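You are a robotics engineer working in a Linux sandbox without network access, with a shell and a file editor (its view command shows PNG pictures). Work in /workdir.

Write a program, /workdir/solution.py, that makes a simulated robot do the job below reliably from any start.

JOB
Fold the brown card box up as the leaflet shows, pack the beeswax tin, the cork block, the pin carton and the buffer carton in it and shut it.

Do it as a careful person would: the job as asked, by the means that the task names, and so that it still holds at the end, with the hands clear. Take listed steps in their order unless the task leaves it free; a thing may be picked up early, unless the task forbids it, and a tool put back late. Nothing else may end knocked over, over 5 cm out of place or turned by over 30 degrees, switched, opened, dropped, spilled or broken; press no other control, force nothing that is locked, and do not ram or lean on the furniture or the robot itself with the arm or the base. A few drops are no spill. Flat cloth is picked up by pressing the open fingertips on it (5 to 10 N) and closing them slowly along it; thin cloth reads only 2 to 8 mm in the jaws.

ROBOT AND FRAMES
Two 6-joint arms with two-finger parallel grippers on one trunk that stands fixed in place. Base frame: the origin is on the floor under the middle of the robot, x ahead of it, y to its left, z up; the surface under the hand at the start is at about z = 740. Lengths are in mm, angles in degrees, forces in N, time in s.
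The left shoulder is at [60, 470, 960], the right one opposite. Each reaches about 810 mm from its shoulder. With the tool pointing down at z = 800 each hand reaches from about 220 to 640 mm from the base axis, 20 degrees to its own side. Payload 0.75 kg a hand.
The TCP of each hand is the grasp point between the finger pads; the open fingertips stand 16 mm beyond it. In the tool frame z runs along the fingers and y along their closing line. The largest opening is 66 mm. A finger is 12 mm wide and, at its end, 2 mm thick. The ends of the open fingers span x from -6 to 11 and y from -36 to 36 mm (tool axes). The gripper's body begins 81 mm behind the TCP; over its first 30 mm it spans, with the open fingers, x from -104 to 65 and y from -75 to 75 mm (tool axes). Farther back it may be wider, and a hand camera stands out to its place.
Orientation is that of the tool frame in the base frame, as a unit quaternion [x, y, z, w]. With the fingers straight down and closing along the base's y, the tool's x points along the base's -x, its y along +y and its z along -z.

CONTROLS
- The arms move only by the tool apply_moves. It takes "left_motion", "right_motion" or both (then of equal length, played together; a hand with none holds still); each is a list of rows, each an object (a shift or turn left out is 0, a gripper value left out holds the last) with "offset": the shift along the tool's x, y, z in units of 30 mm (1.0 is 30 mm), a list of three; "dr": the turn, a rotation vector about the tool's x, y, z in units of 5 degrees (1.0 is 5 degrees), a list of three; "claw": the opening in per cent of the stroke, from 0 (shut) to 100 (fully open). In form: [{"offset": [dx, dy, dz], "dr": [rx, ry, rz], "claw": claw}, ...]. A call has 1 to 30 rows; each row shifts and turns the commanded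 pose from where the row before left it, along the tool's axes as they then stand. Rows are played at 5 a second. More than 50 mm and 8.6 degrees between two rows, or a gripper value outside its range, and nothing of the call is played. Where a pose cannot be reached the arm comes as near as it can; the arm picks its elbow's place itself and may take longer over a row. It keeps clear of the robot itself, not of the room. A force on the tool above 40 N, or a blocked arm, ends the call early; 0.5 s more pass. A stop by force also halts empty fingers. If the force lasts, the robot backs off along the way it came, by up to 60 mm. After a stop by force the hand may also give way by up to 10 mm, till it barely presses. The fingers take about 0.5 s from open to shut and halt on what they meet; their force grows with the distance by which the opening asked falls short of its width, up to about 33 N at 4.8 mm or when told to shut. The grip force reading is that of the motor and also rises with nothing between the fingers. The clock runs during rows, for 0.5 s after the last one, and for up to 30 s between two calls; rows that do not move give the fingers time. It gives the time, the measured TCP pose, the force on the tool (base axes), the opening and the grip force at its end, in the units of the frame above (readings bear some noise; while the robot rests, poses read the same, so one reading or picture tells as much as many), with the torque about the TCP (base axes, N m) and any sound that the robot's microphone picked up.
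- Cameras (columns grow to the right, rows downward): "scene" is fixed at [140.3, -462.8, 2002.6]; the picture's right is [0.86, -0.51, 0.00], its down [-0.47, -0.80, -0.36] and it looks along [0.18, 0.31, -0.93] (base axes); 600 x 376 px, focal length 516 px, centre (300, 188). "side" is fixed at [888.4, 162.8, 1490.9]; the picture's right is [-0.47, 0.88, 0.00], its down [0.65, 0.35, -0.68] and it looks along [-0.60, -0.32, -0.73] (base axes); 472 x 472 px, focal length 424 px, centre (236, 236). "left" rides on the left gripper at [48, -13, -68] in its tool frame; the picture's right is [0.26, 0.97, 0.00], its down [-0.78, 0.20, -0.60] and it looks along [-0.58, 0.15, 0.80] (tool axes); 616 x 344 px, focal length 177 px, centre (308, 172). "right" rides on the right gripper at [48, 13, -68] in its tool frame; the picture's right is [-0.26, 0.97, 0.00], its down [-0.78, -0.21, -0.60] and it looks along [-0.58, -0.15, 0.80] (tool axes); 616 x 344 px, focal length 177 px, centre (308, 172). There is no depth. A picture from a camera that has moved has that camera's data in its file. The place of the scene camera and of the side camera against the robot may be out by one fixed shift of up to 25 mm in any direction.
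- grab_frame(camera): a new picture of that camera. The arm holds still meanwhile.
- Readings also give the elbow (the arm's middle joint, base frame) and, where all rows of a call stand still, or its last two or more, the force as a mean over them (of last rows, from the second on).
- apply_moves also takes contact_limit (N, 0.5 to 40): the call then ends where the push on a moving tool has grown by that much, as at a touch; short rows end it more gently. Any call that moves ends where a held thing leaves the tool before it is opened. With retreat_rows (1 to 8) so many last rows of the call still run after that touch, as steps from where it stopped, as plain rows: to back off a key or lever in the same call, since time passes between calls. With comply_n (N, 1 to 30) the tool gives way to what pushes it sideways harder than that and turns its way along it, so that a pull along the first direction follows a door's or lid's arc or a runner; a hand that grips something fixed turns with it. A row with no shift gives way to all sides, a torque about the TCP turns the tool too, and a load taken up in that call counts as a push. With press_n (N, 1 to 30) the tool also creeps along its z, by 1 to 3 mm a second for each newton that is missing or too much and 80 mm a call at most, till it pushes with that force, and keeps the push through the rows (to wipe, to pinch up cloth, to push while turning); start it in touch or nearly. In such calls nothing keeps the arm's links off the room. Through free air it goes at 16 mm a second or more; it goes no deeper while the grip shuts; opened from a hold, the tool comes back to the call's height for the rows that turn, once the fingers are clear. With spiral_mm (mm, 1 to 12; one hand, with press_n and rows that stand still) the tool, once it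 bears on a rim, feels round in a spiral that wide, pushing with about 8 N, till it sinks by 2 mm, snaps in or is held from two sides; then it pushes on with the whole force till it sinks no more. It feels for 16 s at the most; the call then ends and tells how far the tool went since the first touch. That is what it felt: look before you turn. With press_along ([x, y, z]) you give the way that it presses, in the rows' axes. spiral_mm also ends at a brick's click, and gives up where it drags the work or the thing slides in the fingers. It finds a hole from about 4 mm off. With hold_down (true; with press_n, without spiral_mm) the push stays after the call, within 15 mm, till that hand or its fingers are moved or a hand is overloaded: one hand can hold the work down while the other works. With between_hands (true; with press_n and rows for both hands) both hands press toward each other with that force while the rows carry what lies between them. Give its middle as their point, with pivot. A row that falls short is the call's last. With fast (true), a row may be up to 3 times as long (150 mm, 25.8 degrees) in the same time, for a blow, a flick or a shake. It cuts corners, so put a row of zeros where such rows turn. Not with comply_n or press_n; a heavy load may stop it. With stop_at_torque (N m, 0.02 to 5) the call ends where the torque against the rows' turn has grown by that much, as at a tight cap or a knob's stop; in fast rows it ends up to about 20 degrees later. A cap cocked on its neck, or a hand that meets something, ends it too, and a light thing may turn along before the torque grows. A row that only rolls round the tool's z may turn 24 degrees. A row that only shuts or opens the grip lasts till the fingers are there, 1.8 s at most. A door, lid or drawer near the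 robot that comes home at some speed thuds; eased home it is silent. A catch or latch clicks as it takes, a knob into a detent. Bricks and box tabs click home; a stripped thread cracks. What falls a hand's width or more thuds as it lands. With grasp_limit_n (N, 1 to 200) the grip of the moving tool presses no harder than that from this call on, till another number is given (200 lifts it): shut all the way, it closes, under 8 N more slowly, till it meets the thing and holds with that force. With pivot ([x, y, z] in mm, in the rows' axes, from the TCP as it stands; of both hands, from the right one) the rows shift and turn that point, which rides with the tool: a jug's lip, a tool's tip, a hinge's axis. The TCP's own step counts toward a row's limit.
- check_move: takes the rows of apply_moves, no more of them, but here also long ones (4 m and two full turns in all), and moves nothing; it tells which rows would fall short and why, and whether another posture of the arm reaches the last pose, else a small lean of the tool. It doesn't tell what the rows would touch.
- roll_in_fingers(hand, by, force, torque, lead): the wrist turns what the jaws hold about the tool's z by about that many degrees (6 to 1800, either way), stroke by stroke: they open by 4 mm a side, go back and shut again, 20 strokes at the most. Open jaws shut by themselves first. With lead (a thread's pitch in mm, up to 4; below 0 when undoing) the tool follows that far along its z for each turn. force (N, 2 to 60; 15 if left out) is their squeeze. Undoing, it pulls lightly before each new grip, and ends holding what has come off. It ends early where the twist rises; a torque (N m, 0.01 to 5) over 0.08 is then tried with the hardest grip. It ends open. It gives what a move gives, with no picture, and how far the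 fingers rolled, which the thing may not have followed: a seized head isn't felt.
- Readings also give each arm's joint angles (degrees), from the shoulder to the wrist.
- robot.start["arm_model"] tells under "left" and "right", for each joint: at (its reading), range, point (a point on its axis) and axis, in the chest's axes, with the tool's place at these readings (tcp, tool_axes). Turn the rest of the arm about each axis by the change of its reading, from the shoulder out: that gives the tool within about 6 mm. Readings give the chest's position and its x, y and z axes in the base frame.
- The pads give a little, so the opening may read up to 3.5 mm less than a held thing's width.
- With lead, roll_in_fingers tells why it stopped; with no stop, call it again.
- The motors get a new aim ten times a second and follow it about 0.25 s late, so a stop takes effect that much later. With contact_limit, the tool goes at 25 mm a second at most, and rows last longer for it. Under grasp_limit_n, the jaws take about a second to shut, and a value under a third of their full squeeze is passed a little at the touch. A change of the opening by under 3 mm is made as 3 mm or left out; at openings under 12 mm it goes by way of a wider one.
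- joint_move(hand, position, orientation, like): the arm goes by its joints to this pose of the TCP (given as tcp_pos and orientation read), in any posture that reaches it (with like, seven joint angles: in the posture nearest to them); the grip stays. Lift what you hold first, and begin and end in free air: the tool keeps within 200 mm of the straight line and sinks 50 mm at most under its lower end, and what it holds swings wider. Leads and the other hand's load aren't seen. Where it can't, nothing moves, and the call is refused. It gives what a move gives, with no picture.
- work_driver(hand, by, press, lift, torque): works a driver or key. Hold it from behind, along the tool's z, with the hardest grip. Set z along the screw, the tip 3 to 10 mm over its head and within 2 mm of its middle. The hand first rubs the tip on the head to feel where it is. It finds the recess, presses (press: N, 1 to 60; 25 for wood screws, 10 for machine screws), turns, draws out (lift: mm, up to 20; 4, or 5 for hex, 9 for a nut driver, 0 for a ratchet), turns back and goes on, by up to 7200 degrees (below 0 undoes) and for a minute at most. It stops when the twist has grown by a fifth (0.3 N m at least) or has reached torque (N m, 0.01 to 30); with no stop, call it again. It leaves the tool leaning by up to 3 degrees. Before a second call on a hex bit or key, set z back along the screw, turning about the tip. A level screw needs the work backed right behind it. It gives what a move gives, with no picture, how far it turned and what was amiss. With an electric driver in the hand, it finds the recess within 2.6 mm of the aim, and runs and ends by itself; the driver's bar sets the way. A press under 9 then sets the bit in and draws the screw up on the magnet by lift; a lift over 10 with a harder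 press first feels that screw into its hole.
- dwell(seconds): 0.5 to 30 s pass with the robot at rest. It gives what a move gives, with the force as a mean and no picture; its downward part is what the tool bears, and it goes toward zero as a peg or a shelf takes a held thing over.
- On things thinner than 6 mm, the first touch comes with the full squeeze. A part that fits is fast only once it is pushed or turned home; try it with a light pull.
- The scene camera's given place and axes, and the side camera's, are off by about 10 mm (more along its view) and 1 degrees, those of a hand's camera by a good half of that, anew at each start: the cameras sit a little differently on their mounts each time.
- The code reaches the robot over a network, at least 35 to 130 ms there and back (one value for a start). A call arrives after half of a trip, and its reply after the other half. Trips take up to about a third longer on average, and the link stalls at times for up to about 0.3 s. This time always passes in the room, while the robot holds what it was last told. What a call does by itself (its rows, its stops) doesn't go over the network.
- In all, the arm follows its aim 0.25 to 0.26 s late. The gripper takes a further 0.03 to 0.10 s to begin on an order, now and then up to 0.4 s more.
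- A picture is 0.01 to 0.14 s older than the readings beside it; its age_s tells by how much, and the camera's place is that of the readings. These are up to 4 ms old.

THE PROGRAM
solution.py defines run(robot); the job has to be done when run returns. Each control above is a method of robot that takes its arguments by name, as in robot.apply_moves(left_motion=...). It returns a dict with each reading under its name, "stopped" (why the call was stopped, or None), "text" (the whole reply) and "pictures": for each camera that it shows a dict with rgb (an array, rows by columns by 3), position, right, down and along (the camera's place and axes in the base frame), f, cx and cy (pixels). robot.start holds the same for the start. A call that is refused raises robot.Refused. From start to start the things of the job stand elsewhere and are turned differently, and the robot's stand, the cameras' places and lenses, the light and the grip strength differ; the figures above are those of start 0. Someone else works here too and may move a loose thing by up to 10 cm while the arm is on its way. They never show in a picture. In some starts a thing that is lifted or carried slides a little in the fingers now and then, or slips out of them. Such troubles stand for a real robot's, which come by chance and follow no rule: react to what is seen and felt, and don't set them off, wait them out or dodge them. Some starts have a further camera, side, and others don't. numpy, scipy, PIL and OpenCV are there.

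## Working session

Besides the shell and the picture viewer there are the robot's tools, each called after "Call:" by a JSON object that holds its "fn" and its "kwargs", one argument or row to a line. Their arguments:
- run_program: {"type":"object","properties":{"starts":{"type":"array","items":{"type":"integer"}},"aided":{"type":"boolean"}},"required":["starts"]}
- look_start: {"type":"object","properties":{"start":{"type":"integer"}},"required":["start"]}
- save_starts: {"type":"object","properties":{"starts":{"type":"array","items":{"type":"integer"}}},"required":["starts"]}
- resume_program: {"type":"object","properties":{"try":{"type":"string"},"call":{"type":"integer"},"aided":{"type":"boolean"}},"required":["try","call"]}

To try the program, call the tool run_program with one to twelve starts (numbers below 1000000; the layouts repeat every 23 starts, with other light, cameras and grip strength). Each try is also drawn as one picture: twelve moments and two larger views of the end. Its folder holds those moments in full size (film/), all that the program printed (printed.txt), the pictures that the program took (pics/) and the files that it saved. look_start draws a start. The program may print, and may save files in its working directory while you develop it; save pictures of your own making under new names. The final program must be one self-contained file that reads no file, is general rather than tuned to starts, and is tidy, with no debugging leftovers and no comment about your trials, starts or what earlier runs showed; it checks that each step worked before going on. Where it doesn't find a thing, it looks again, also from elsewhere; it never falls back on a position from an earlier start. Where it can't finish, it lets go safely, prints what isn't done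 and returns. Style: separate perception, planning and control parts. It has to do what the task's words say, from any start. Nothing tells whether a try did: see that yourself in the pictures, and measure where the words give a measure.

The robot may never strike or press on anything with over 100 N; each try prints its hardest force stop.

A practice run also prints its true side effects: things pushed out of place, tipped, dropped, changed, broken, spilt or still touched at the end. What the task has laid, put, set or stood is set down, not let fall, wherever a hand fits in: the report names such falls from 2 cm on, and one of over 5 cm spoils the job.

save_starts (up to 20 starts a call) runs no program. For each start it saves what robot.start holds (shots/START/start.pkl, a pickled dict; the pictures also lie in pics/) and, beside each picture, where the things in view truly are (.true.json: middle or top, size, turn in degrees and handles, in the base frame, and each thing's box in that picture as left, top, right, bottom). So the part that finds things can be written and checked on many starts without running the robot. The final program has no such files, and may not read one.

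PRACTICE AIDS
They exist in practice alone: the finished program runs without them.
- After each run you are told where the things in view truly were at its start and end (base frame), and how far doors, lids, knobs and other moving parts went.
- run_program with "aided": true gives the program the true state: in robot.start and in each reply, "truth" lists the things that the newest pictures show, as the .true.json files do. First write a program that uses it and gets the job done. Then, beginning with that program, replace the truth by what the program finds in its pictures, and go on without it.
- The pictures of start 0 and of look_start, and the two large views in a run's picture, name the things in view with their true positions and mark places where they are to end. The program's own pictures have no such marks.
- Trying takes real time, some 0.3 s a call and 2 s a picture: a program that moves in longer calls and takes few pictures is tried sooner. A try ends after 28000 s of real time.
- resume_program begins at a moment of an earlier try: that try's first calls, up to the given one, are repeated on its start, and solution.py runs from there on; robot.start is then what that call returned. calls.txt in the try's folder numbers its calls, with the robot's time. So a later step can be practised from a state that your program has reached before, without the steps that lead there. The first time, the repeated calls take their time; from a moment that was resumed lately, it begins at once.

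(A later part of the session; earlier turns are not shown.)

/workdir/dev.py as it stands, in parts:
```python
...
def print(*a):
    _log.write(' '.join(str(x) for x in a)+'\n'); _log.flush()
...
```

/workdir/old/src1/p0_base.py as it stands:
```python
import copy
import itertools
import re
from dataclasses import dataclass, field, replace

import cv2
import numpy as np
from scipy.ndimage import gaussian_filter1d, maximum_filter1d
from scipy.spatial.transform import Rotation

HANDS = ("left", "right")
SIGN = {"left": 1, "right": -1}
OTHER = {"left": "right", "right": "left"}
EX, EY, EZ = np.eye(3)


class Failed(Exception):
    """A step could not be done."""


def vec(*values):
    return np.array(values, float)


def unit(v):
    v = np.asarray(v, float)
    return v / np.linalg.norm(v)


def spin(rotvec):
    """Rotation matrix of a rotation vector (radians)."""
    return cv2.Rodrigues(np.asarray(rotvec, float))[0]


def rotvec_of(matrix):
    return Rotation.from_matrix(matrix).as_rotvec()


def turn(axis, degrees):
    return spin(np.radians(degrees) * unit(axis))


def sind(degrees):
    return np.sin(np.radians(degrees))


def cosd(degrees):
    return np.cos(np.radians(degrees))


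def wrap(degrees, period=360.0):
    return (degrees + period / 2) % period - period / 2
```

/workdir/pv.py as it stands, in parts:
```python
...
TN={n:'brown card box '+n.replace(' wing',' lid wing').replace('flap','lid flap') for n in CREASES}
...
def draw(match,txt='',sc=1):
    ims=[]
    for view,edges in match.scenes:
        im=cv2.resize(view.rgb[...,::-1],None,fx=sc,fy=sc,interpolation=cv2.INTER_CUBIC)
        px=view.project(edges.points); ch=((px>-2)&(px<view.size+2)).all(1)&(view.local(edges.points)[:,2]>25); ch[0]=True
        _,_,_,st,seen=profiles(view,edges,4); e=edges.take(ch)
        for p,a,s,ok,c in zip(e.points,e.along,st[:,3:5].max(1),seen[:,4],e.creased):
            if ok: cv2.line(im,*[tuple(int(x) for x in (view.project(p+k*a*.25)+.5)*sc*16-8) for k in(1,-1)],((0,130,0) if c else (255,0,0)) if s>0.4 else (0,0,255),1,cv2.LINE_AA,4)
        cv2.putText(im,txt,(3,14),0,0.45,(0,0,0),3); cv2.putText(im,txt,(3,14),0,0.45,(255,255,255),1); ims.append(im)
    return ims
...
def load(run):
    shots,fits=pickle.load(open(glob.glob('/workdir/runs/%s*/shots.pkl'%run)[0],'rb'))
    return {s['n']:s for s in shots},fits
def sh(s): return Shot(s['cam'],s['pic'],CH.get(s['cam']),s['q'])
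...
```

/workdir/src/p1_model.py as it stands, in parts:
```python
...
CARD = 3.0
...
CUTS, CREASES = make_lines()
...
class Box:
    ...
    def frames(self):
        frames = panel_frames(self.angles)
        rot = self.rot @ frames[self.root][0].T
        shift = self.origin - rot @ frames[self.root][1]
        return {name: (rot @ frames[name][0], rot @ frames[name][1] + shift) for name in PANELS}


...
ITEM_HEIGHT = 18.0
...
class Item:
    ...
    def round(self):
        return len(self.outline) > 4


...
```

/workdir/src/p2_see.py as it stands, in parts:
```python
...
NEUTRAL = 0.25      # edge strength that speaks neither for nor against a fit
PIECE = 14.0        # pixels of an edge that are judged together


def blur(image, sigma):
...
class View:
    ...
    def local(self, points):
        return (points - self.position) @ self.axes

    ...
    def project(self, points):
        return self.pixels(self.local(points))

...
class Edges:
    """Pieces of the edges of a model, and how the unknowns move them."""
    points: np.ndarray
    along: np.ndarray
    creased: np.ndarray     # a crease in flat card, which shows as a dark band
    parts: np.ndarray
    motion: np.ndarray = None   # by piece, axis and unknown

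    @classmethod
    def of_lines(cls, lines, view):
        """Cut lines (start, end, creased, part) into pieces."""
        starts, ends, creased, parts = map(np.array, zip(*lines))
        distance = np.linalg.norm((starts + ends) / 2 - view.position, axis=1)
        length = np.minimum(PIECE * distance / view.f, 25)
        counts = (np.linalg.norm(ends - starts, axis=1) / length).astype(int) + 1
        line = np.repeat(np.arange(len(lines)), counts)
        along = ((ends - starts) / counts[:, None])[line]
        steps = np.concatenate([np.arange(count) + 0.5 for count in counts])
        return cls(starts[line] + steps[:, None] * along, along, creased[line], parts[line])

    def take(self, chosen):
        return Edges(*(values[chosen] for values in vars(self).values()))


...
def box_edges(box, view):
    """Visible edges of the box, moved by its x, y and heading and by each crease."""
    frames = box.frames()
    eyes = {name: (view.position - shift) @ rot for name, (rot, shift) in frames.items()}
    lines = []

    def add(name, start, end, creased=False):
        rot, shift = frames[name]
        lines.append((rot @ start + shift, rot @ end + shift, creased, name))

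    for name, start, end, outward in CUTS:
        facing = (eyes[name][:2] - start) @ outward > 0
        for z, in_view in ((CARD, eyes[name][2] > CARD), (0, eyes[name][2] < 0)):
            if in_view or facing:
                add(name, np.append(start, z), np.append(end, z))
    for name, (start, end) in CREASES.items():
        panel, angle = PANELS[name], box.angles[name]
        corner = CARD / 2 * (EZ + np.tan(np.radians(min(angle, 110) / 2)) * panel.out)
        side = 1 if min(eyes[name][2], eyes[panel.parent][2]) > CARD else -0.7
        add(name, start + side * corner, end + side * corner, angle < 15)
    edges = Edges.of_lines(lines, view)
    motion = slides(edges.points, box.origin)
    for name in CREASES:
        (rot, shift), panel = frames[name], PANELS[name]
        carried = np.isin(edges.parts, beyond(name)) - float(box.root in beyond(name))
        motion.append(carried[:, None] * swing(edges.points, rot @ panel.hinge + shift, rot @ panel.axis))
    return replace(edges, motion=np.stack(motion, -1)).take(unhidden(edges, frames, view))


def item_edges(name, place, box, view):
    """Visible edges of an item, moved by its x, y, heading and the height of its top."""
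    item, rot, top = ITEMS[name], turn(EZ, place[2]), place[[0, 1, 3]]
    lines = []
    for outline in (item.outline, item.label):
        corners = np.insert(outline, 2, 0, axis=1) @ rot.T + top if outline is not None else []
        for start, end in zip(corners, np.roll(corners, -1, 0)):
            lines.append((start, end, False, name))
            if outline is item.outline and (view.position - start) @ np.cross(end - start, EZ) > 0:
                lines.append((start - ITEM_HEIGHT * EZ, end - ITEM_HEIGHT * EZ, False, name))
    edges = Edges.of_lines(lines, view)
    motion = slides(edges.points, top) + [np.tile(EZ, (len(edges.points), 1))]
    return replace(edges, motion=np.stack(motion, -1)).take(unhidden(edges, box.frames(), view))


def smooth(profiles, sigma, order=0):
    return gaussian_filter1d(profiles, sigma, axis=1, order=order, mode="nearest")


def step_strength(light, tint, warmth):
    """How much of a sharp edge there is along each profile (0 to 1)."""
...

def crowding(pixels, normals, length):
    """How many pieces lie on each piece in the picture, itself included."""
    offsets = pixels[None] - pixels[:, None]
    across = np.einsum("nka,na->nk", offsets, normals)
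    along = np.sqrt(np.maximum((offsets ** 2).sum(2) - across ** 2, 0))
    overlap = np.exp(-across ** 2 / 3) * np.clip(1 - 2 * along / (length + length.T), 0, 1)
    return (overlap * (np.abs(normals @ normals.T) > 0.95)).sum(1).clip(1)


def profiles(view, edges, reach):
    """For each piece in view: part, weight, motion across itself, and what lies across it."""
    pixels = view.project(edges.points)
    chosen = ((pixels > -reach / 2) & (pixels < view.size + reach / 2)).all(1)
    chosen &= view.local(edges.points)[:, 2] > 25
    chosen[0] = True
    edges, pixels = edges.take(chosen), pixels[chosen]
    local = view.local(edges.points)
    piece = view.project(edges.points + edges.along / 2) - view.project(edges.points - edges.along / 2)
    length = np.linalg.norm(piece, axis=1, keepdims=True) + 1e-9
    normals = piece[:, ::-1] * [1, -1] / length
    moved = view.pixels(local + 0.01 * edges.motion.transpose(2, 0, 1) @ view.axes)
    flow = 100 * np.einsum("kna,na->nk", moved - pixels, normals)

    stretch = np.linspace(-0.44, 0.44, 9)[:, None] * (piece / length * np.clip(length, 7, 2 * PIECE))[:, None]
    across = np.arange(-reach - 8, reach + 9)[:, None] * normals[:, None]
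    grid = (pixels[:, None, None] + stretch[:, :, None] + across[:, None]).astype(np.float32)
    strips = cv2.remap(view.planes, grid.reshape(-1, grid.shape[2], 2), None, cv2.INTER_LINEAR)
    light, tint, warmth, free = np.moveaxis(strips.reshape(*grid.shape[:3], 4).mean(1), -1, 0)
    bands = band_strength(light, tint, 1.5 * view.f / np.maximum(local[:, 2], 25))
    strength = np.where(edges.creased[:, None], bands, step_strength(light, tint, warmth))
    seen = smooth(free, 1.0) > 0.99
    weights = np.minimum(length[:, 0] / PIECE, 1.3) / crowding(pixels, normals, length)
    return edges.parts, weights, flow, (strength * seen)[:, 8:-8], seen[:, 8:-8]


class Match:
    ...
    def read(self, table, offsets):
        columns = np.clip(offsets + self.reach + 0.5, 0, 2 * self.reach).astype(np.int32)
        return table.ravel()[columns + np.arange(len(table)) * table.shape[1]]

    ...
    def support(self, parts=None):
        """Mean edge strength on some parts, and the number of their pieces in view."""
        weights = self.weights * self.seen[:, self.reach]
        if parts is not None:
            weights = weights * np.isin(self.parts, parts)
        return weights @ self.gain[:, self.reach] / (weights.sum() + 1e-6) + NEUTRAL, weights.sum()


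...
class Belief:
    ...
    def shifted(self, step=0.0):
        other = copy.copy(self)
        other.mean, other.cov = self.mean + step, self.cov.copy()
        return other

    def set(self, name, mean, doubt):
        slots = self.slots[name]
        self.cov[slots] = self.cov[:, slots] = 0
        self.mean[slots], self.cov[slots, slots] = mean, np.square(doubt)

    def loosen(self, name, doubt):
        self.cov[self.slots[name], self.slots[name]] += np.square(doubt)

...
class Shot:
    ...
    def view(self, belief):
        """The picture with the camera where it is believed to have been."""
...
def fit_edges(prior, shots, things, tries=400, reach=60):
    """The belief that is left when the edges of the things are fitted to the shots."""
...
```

View /workdir/v/a.png

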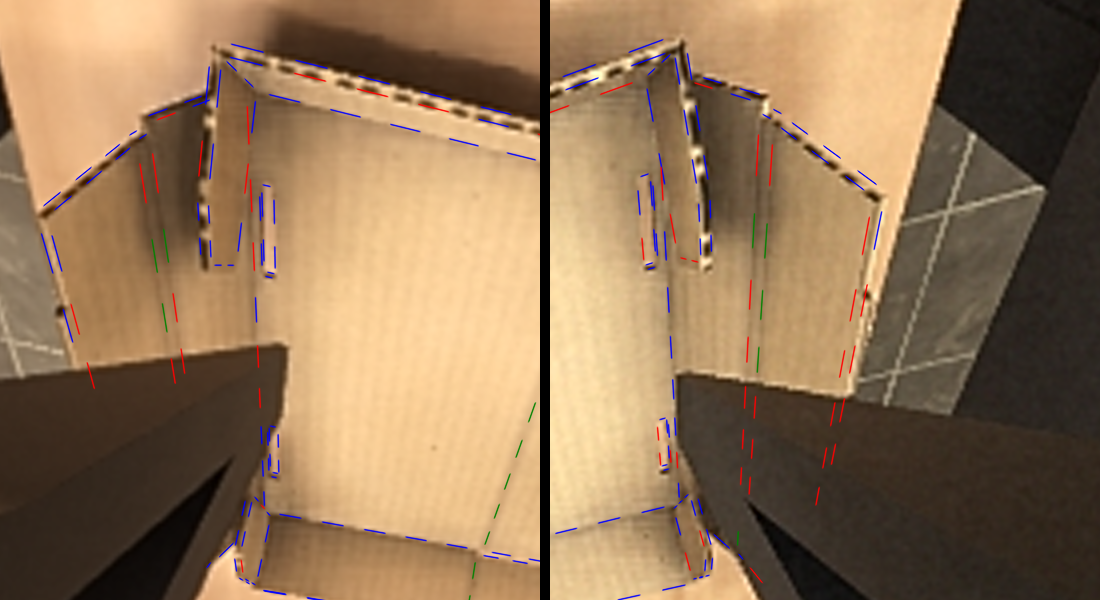

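```bash
cd /workdir; cp src/p2_see.py old/p2_before_flutes.py; python3 - <<'E'
s=open('src/p2_see.py').read()
s=s.replace('''PIECE = 14.0        # pixels of an edge that are judged together
''','''PIECE = 14.0        # pixels of an edge that are judged together
STEP, BAND, FLUTES = range(3)   # how an edge shows: sharp, as a crease in flat card, or as a cut across the flutes
''')
s=s.replace("    creased: np.ndarray     # a crease in flat card, which shows as a dark band\n","    kinds: np.ndarray\n    weights: np.ndarray\n")
s=s.replace('"""Cut lines (start, end, creased, part) into pieces."""','"""Cut lines (start, end, kind, weight, part) into pieces."""')
s=s.replace("starts, ends, creased, parts = map","starts, ends, kinds, weights, parts = map").replace("along, creased[line], parts[line])","along, kinds[line], weights[line], parts[line])")
s=s.replace('''    def add(name, start, end, creased=False):
        rot, shift = frames[name]
        lines.append((rot @ start + shift, rot @ end + shift, creased, name))
''','''    def add(name, start, end, kind=STEP, weight=1.0):
        rot, shift = frames[name]
        lines.append((rot @ start + shift, rot @ end + shift, kind, weight, name))
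''')
s=s.replace('''        facing = (eyes[name][:2] - start) @ outward > 0
''','''        sight = eyes[name] - np.append((start + end) / 2, 0)
        face = CARD * view.f * (sight[:2] @ outward) / (sight @ sight)      # pixels that the cut is wide
        if face > 0.8 and abs(outward[1]) > 0.6:
            add(name, np.append(start, CARD / 2), np.append(end, CARD / 2), FLUTES, min(face, 2.5))
''')
s=s.replace("if in_view or facing:","if in_view or face > 0:").replace("end + side * corner, angle < 15)","end + side * corner, BAND if angle < 15 else STEP)")
s=s.replace("lines.append((start, end, False, name))","lines.append((start, end, STEP, 1.0, name))").replace("end - ITEM_HEIGHT * EZ, False, name))","end - ITEM_HEIGHT * EZ, STEP, 1.0, name))")
s=s.replace('''def crowding(pixels, normals, length):
    """How many pieces lie on each piece in the picture, itself included."""''','''def flute_strength(strips):
    """How much of a narrow dashed line there is across each strip of lightness."""
    ripple = np.abs(np.diff(strips, axis=1)).mean(1)
    peak = np.maximum(ripple - smooth(ripple, 4), 0)
    return peak ** 2 / (peak ** 2 + 0.035 ** 2)


def crowding(pixels, normals, length, fluted):
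    """How many pieces like it lie on each piece in the picture, itself included."""''')
s=s.replace("(np.abs(normals @ normals.T) > 0.95))","(np.abs(normals @ normals.T) > 0.95) * (fluted == fluted[:, None]))")
s=s.replace('''    light, tint, warmth, free = np.moveaxis(strips.reshape(*grid.shape[:3], 4).mean(1), -1, 0)
''','''    strips = strips.reshape(*grid.shape[:3], 4)
    light, tint, warmth, free = np.moveaxis(strips.mean(1), -1, 0)
''')
s=s.replace('''    strength = np.where(edges.creased[:, None], bands, step_strength(light, tint, warmth))
''','''    strength = np.choose(edges.kinds[:, None], [step_strength(light, tint, warmth), bands, flute_strength(strips[..., 0])])
''')
s=s.replace("weights = np.minimum(length[:, 0] / PIECE, 1.3) / crowding(pixels, normals, length)","weights = edges.weights * np.minimum(length[:, 0] / PIECE, 1.3) / crowding(pixels, normals, length, edges.kinds == FLUTES)")
open('src/p2_see.py','w').write(s)
s=open('pv.py').read()
s=s.replace("e.creased","e.kinds").replace("((0,130,0) if c else (255,0,0)) if s>0.4 else (0,0,255)","[(255,0,0),(0,130,0),(255,255,0)][c] if s>0.4 else (0,0,255) if c<2 else (255,0,255)")
open('pv.py','w').write(s)
E
cat > t11.py <<'E'
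# offline: re-run all hover surveys of a run with scanning; stats by kind
from pv import *
import collections
ks=collections.defaultdict(list)
for run in sys.argv[1:]:
    S,F=load(run)
    for n,b in F:
        if n-1 not in S or S[n]['cam']!='right' or n<34: continue
        shots=[sh(S[n-1]),sh(S[n])]; T=S[n]['T']; p=b.shifted(); p.loosen('box',(4,4,2))
        tr={k:T.get(TN[k],{}).get('now',0) for k in CREASES}
        for k in CREASES: p.set(k,tr[k],3)
        f=fit_edges(p,shots,['box'],tries=50); m=f.match
        for v,e in m.scenes:
            px=v.project(e.points); ch=((px>-2)&(px<v.size+2)).all(1)&(v.local(e.points)[:,2]>25); ch[0]=True
            _,w,_,st,seen=profiles(v,e,12); px=v.project(e.points); ch=((px>-6)&(px<v.size+6)).all(1)&(v.local(e.points)[:,2]>25); ch[0]=True; e=e.take(ch)
            for k,ww,s_,ok,ew in zip(e.kinds,w,st,seen,e.weights):
                if ok.all(): ks[k,round(ew*2)/2].append((s_[11:13].max(),s_[0:2].max(),s_[-2:].max()))
        o='%s #%d %.0f %.2f err'%(run,n,f.worth,m.support()[0])+' '.join('%s%+.0f'%(''.join(w[0] for w in k.split()),f.belief[k][0]-tr[k]) for k in CREASES if abs(f.belief[k][0]-tr[k])>3)+' | margins '
        for k in CREASES:
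            if tr[k]>8 or k=='wall top':
                best=(-99,0)
                for a in range(0,130,20):
                    q=p.shifted(); q.set(k,a,7); g=fit_edges(q,shots,['box'],tries=30)
                    if abs(g.belief[k][0]-tr[k])>15: best=max(best,(g.worth-f.worth,g.belief[k][0]))
                o+='%s%.0f:%.0f@%.0f '%(''.join(w[0] for w in k.split()),tr[k],-best[0],best[1])
        print(o)
        if n>125: break
for k in sorted(ks): print(k,len(ks[k]),100*np.mean(ks[k],0))
E
time python3 t11.py 070_start11
```

```text
070_start11 #53 125 0.67 err | margins wt-0:0@103 ls74:22@52 
070_start11 #69 145 0.70 err | margins wt-0:0@104 ls74:17@54 rs77:43@21 
070_start11 #83 148 0.70 err | margins wt-0:1@105 ls74:34@55 lfe62:8@-2 rs77:48@139 
070_start11 #97 148 0.70 err | margins wt-0:3@15 ls74:31@54 lfe62:11@-1 rs77:44@139 rfe62:10@116 
070_start11 #110 138 0.67 err | margins fw42:7@-1 wt1:0@63 ls73:26@53 lfe69:5@1 rs76:45@140 rfe71:7@46 
070_start11 #122 147 0.67 err | margins fw67:17@-15 wt11:5@42 ls59:29@43 lfe89:9@49 rs62:33@37 rfe89:7@47 
070_start11 #139 146 0.67 err | margins fw67:18@91 wt11:10@40 ls59:34@42 lfe89:7@53 rs62:29@35 rfe89:8@50 
(np.int64(0), 1.0) 1974 [63.1 17.3 19.1]
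(np.int64(1), 1.0) 739 [65.7  6.   3.6]
(np.int64(2), 1.0) 88 [63.4  3.5  2. ]
(np.int64(2), 1.5) 42 [90.8  3.   0.3]
(np.int64(2), 2.0) 56 [92.9  3.1  6. ]
(np.int64(2), 2.5) 97 [95.5  3.6  0.7]
real	0m25.647s
user	0m50.864s
sys	0m0.092s
```

```bash
cd /workdir; ls; wc -l src/*.py; cat solution.py; cat dv.py
```

```text
L
S
__pycache__
an1.py
an2.py
an3.py
an4.py
an5.py
avg.npy
avg.py
col.py
dev.py
dry.py
dv.py
ex.py
fits.pkl
geo0.py
kin.py
mont.py
old
old_p2_see.py
pics
pv.py
rect.py
runs
shots
solution.py
src
start0
t1.py
t10.py
t11.py
t2.py
t3.py
t4.py
t5.py
t6.py
t7.py
t8.py
t9.py
v
vf.py
   54 src/p0_base.py
  185 src/p1_model.py
  555 src/p2_see.py
  246 src/p3_control.py
  183 src/p4_plan.py
  295 src/p5_fold.py
   77 src/p8_job.py
 1595 total
import sys; sys.path.insert(0,'/workdir')
from dv import *
def run(robot): develop(robot)
"""development harness: logs every call"""
import sys,pickle,os,inspect,glob,traceback,time
sys.path.insert(0,'/workdir/src')
from p8_job import *
np.set_printoptions(precision=1,suppress=True,linewidth=200)
SHORT={'left side':'LS','right side':'RS','left front ear':'LFE','right front ear':'RFE','left back ear':'LBE','right back ear':'RBE','front wall':'FW','wall top':'WT','inner wall':'IW','back wall':'BW','lid':'LID','flap':'FLAP','left wing':'LW','right wing':'RW'}
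TN={n:'brown card box '+n.replace(' wing',' lid wing').replace('flap','lid flap') for n in CREASES}
_log=open('log.txt','w')
def log(*a):
    _log.write(' '.join(str(x) for x in a)+'\n'); _log.flush()
def f(v,n=0): return '('+','.join('%.*f'%(n,x) for x in v).replace('-0,','0,')+')'
def trueplace(T):
    b=T.get('brown card box')
    if not b: return None
    if b['tilt']>20 and TN['back wall'] in T:
        t=T[TN['back wall']]; y=-unit(vec(*t['axis'][:2],0)); x=np.cross(y,EZ); return vec(*(vec(*t['pivot'][:2])-61.5*x[:2]),np.degrees(np.arctan2(x[1],x[0])))
    return vec(*b['centre'][:2],wrap(b['yaw']+90,180))
class Spy:
    def __init__(s,robot,n0=0):
        s.r=robot; s.start=dict(robot.start); s.Refused=robot.Refused; s.n=n0; s.T={}; s.job=None; s.old={}; s.npic=0
        if 'arm_model' not in s.start: s.start['arm_model']=pickle.load(open('/workdir/shots/0/start.pkl','rb'))['arm_model']
        s.upd(s.start)
    def upd(s,r): s.T.update({t['name']:t for t in r.get('truth',[])})
    def state(s):
        new={}; b=s.T.get('brown card box')
        if b: new['box']='%.0f,%.0f,%.0f'%tuple(trueplace(s.T))+('/t%g'%b['tilt'] if b['tilt'] else '')
        for k,v in SHORT.items():
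            if TN[k] in s.T: new[v]=round(s.T[TN[k]]['now'])
        for k in ITEMS:
            if k in s.T: t=s.T[k]; new[k.split()[0]]='%g,%g,%g/y%g'%(*t['centre'],t['yaw'])+('/t%g'%t['tilt'] if t['tilt'] else '')
        ch={k:v for k,v in new.items() if (abs(s.old.get(k,0)-v)>1 if isinstance(v,int) else s.old.get(k)!=v)}
        s.old.update(ch); return ' '.join('%s=%s'%kv for kv in ch.items())
    def __getattr__(s,name):
        fn=getattr(s.r,name)
        def call(**kw):
            fr=[x for x in inspect.stack(0) if re.search('p[4-8]_',x.filename)]; tag='%s:%d'%(fr[0].function[:9],fr[0].lineno) if fr else ''
            try: r=fn(**kw)
            except s.Refused as e: log('REFUSED',tag,str(e)[:150]); raise
            s.n+=1; s.upd(r); o='#%d %s'%(s.n,tag)
            open('text.txt','a').write('#%d %s\n'%(s.n,r['text']))
            if name=='grab_frame': o+=' pic '+kw['camera']
            else:
                pl=s.job.eyes.place; B=turn(EZ,-pl[2]); c=vec(pl[0],pl[1],740)
                for h in HANDS:
                    if h+'_motion' in kw or kw.get('hand')==h:
                        a=copy.copy(s.job.rig[h]); a.read(r)
                        o+=' %s%s e%s P%s%s'%(h[0].upper(),f(B@(a.tip-c),1),f(B@(a.tip-a.goal.tip),1),f(B@a.push),'' if a.gap>64.5 or a.gap<.5 else ' w%.1f'%a.gap)
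                o+=' '+' '.join(l for l in r['text'].split('\n') if l and not l.startswith(('left_','right_','left joints','right joints','time','chest','stops so','stopped')))[:200]
            log(o,'|',s.state(),(r['stopped'] or '')[:160])
            return r
        return call
def develop(robot,resume=None,upto=None,extra=None):
    """resume=(run folder prefix, call number)"""
    spy=Spy(robot,resume[1] if resume else 0); job=Job(spy); spy.job=job; snaps={}; first=0; fits=[]
    if resume:
        first,arms,eyes,rest,T=pickle.loads(pickle.load(open(glob.glob('/workdir/runs/%s*/snap.pkl'%resume[0])[0],'rb'))[resume[1]])
        job.rig.arms=arms; vars(job.eyes).update(eyes); vars(job).update(rest); spy.T={**T,**spy.T}; job.rig.take(robot.start)
    accept=Lookout.accept; shot=Rig.shot; shots=[]
    def shot2(self,camera):
        x=shot(self,camera); g=x.given; shots.append(dict(n=spy.n,cam=camera,q=x.q,T=dict(spy.T),pic=dict(rgb=g.rgb,position=g.position,right=g.axes[:,0],down=g.axes[:,1],along=g.axes[:,2],f=g.f,cx=g.centre[0]+.5,cy=g.centre[1]+.5))); return x
    def accept2(self,fit):
        accept(self,fit); b=self.belief; tp=trueplace(spy.T)
        log('  FIT %.0f %.2f %.0f'%(fit.worth,*fit.match.support()),b.root,f(b['box']),'' if tp is None else 'off'+f(b['box']-tp,1),' '.join('%s=%.0f(%+.0f)'%(v,b[k][0],b[k][0]-spy.T.get(TN[k],{}).get('now',0)) for k,v in SHORT.items() if abs(b[k][0])>4 or abs(spy.T.get(TN[k],{}).get('now',0))>4),
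            ' '.join('%s%s'%(k.split()[0],f(b[k]-np.r_[spy.T[k]['centre'][:2],b[k][2]-wrap(b[k][2]-spy.T[k]['yaw'],180),spy.T[k]['centre'][2]+9],1)) for k in ITEMS if k in fit.match.parts and k in spy.T))
        fits.append((spy.n,b))
    Lookout.accept=accept2; Rig.shot=shot2; t0=time.time()
    try:
        for i,step in enumerate(job.steps()):
            if i<first: continue
            snaps[spy.n]=pickle.dumps((i,job.rig.arms,{k:v for k,v in vars(job.eyes).items() if k!='rig'},{k:v for k,v in vars(job).items() if k not in('rig','eyes') and not isinstance(v,Worker)},spy.T))
            log('==',i,step.name,'@',spy.n,'t=%.0f real=%.0f'%(job.rig.reading['time'],time.time()-t0),f(job.site) if i==1 else '')
            if upto is not None and i>=upto: break
            job.attempt(step)
        else: log('== DONE @',spy.n)
        if extra: extra(job)
    except Failed as e: log('== FAILED',e)
    except Exception: log('== CRASH',traceback.format_exc())
    finally: pickle.dump(snaps,open('snap.pkl','wb')); pickle.dump((shots,fits),open('shots.pkl','wb'))
```

```bash
cd /workdir; cat src/p0_base.py src/p1_model.py
```

```text
import copy
import itertools
import re
from dataclasses import dataclass, field, replace
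from functools import partial

import cv2
import numpy as np
from scipy.ndimage import gaussian_filter1d, maximum_filter1d
from scipy.spatial import cKDTree
from scipy.spatial.transform import Rotation

HANDS = ("left", "right")
SIGN = {"left": 1, "right": -1}
OTHER = {"left": "right", "right": "left"}
EX, EY, EZ = np.eye(3)


class Failed(Exception):
    """A step could not be done."""


def vec(*values):
    return np.array(values, float)


def unit(v):
    v = np.asarray(v, float)
    return v / max(np.linalg.norm(v), 1e-9)


def spin(rotvec):
    """Rotation matrix of a rotation vector (radians)."""
    return cv2.Rodrigues(np.asarray(rotvec, float))[0]


def rotvec_of(matrix):
    return Rotation.from_matrix(matrix).as_rotvec()


def turn(axis, degrees):
    return spin(np.radians(degrees) * unit(axis))


def sind(degrees):
    return np.sin(np.radians(degrees))


def cosd(degrees):
    return np.cos(np.radians(degrees))


def wrap(degrees, period=360.0):
    return (degrees + period / 2) % period - period / 2
from p0_base import *

# ----------------------------------------------------------------------------
# The box. Its frame lies on the table under the middle of the base, with X
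# toward the lid, Y to the left and Z up.
# ----------------------------------------------------------------------------

TABLE = 740.0
CARD = 3.0


@dataclass
class Panel:
    parent: str
    hinge: np.ndarray       # a point on its crease
    out: np.ndarray         # from the crease toward the free edge, when flat
    outline: np.ndarray

    def __post_init__(self):
        self.axis = np.cross(self.out, EZ)


def make_panels():
    panels = {}

    def add(name, parent, hinge, out, outline):
        panels[name] = Panel(parent, vec(*hinge, CARD / 2), out, np.array(outline, float))

    def strip(x0, y0, x1, y1):
        return [(x0, -y0), (x1, -y1), (x1, y1), (x0, y0)]

    add("base", "", (0, 0), EX, strip(-61.5, 106.5, 61.5, 106.5))
    add("front wall", "base", (-61.5, 0), -EX, strip(-61.5, 106.5, -104.6, 106.5))
    add("wall top", "front wall", (-104.6, 0), -EX, strip(-104.6, 104, -111.1, 104))
    add("inner wall", "wall top", (-111.1, 0), -EX, strip(-111.1, 103.5, -150.5, 100))
    add("back wall", "base", (61.5, 0), EX, strip(61.5, 105.5, 104.7, 105.5))
    add("lid", "back wall", (104.7, 0), EX, strip(104.7, 102, 217.5, 102))
    add("flap", "lid", (217.5, 0), EX, strip(217.5, 96, 252.5, 85.5))
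    for hand, s in SIGN.items():
        side, flip = hand + " side", vec(1, s)
        add(side, "base", (0, s * 106.5), s * EY, flip * [
            (-58.3, 106.5), (58.3, 106.5), (58.3, 149.7), (-58.3, 149.7)])
        add(hand + " front ear", side, (-58.3, s * 128), -EX, flip * [
            (-58.3, 109.5), (-58.3, 147.6), (-94, 147.6), (-112.5, 138), (-112.5, 109.5)])
        add(hand + " back ear", side, (58.3, s * 128), EX, flip * [
            (58.3, 110), (58.3, 147.6), (90, 147.6), (109, 137.5), (109, 110)])
        add(hand + " wing", "lid", (160, s * 102), s * EY, flip * [
            (110, 102), (119, 117.5), (150, 137), (198, 137), (211, 102)])
    return panels


def make_lines():
    """Cut edges (panel, ends, outward normal) and creases (ends) of the flat blank."""
    creases = {}
    for name, panel in PANELS.items():
        ends = panel.outline[np.abs((panel.outline - panel.hinge[:2]) @ panel.out[:2]) < 0.1]
        if panel.parent:
            creases[name] = np.insert(ends, 2, CARD / 2, axis=1)
    cuts = []
    for name, panel in PANELS.items():
        joined = [creases[n] for n in creases if name in (n, PANELS[n].parent)]
        slots = [np.array([(x, s * y) for x, y in SLOT]) for s in (1, -1) if name == "base"]
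        for outline in [panel.outline] + slots:
            for start, end in zip(outline, np.roll(outline, -1, 0)):
                outward = unit((end - start)[::-1] * [1, -1])
                outward *= np.sign(outward @ (start - outline.mean(0))) * (1 if outline is panel.outline else -1)
                if not any(np.abs((ends[:, :2] - start) @ outward).max() < 0.1 for ends in joined):
                    cuts.append((name, start, end, outward))
    return cuts, creases


PANELS = make_panels()
SLOT = [(-57.5, 40), (-52.5, 40), (-52.5, 76), (-57.5, 76)]
CUTS, CREASES = make_lines()


def beyond(name):
    """A panel and all that hang on it."""
    return [name] + [n for child, panel in PANELS.items() if panel.parent == name for n in beyond(child)]


def panel_frames(angles):
    """Turn and shift that carry each panel from the flat blank to its folded place."""
    frames = {"": (np.eye(3), np.zeros(3))}
    for name, panel in PANELS.items():
        rot, shift = frames[panel.parent]
        fold = turn(panel.axis, angles.get(name, 0.0))
        frames[name] = rot @ fold, shift + rot @ (panel.hinge - fold @ panel.hinge)
    return frames


@dataclass
class Box:
    """Where the box is and how far each crease is folded. The root panel lies on the table."""
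    origin: np.ndarray
    heading: float
    angles: dict = field(default_factory=lambda: dict.fromkeys(CREASES, 0.0))
    root: str = "base"

    @property
    def rot(self):
        return turn(EZ, self.heading)

    def at(self, *point):
        return self.origin + self.rot @ np.ravel(point)

    def frames(self):
        frames = panel_frames(self.angles)
        rot = self.rot @ frames[self.root][0].T
        shift = self.origin - rot @ frames[self.root][1]
        return {name: (rot @ frames[name][0], rot @ frames[name][1] + shift) for name in PANELS}


# ----------------------------------------------------------------------------
# The goods and the arms
# ----------------------------------------------------------------------------

BOARD = 9.0         # thickness of the boards that the goods lie on
ITEM_HEIGHT = 18.0
TIP = 16.0          # fingertips beyond the TCP
STROKE = 66.0       # largest opening
JOINTS = [0, 1, 3, 4, 5, 6]


def rectangle(length, width):
    return np.array([(-1, -1), (1, -1), (1, 1), (-1, 1)]) * vec(length, width) / 2


def circle(diameter):
    return np.array([(cosd(a), sind(a)) for a in range(0, 360, 20)]) * diameter / 2


@dataclass
class Item:
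    hand: str
    colour: str
    width: float            # between the fingers
    outline: np.ndarray
    label: np.ndarray = None

    @property
    def round(self):
        return len(self.outline) > 4


ITEMS = {"beeswax tin": Item("left", "yellow", 51, circle(51), circle(45)),
         "cork block": Item("left", "brown", 36, rectangle(56, 36)),
         "pin carton": Item("right", "blue", 36, rectangle(56, 36), rectangle(46, 25)),
         "buffer carton": Item("right", "green", 36, rectangle(56, 36), rectangle(46, 25))}


class Chain:
    """Kinematics of one arm, up to the middle between the fingertips."""

    def __init__(self, model, chest):
        self.rest = np.radians(np.array(model["at"])[JOINTS])
        self.limits = np.radians(np.array(model["range"])[JOINTS])
        self.points = np.array(model["point"])[JOINTS] + chest
        self.axes = np.array([unit(a) for a in np.array(model["axis"])[JOINTS]])
        self.tool = Rotation.from_matrix(np.array(model["tool_axes"]).T).as_matrix()
        self.tip = np.array(model["tcp"]) + chest + TIP * self.tool[:, 2]

    def forward(self, q):
        """Tip, tool axes and Jacobian at the joint angles q."""
        rot, shift = np.eye(3), np.zeros(3)
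        points, axes = np.zeros((6, 3)), np.zeros((6, 3))
        for i in range(6):
            points[i], axes[i] = rot @ self.points[i] + shift, rot @ self.axes[i]
            rot = rot @ spin(self.axes[i] * (q[i] - self.rest[i]))
            shift = points[i] - rot @ self.points[i]
        tip = rot @ self.tip + shift
        return tip, rot @ self.tool, np.vstack([np.cross(axes, tip - points).T, axes.T])

    def inverse(self, tip, rot, q):
        """Joint angles near q for a pose, and by how much they miss it."""
        weight = vec(1, 1, 1, 200, 200, 200)
        for _ in range(60):
            at, axes, jac = self.forward(q)
            miss = weight * np.r_[tip - at, rotvec_of(rot @ axes.T)]
            if np.linalg.norm(miss) < 0.02:
                break
            jac = jac * weight[:, None]
            step = np.linalg.solve(jac.T @ jac + 25 * np.eye(6), jac.T @ miss)
            q = np.clip(q + step / max(1, np.abs(step).max() / 0.3), *self.limits.T)
        return q, np.linalg.norm(miss)
```

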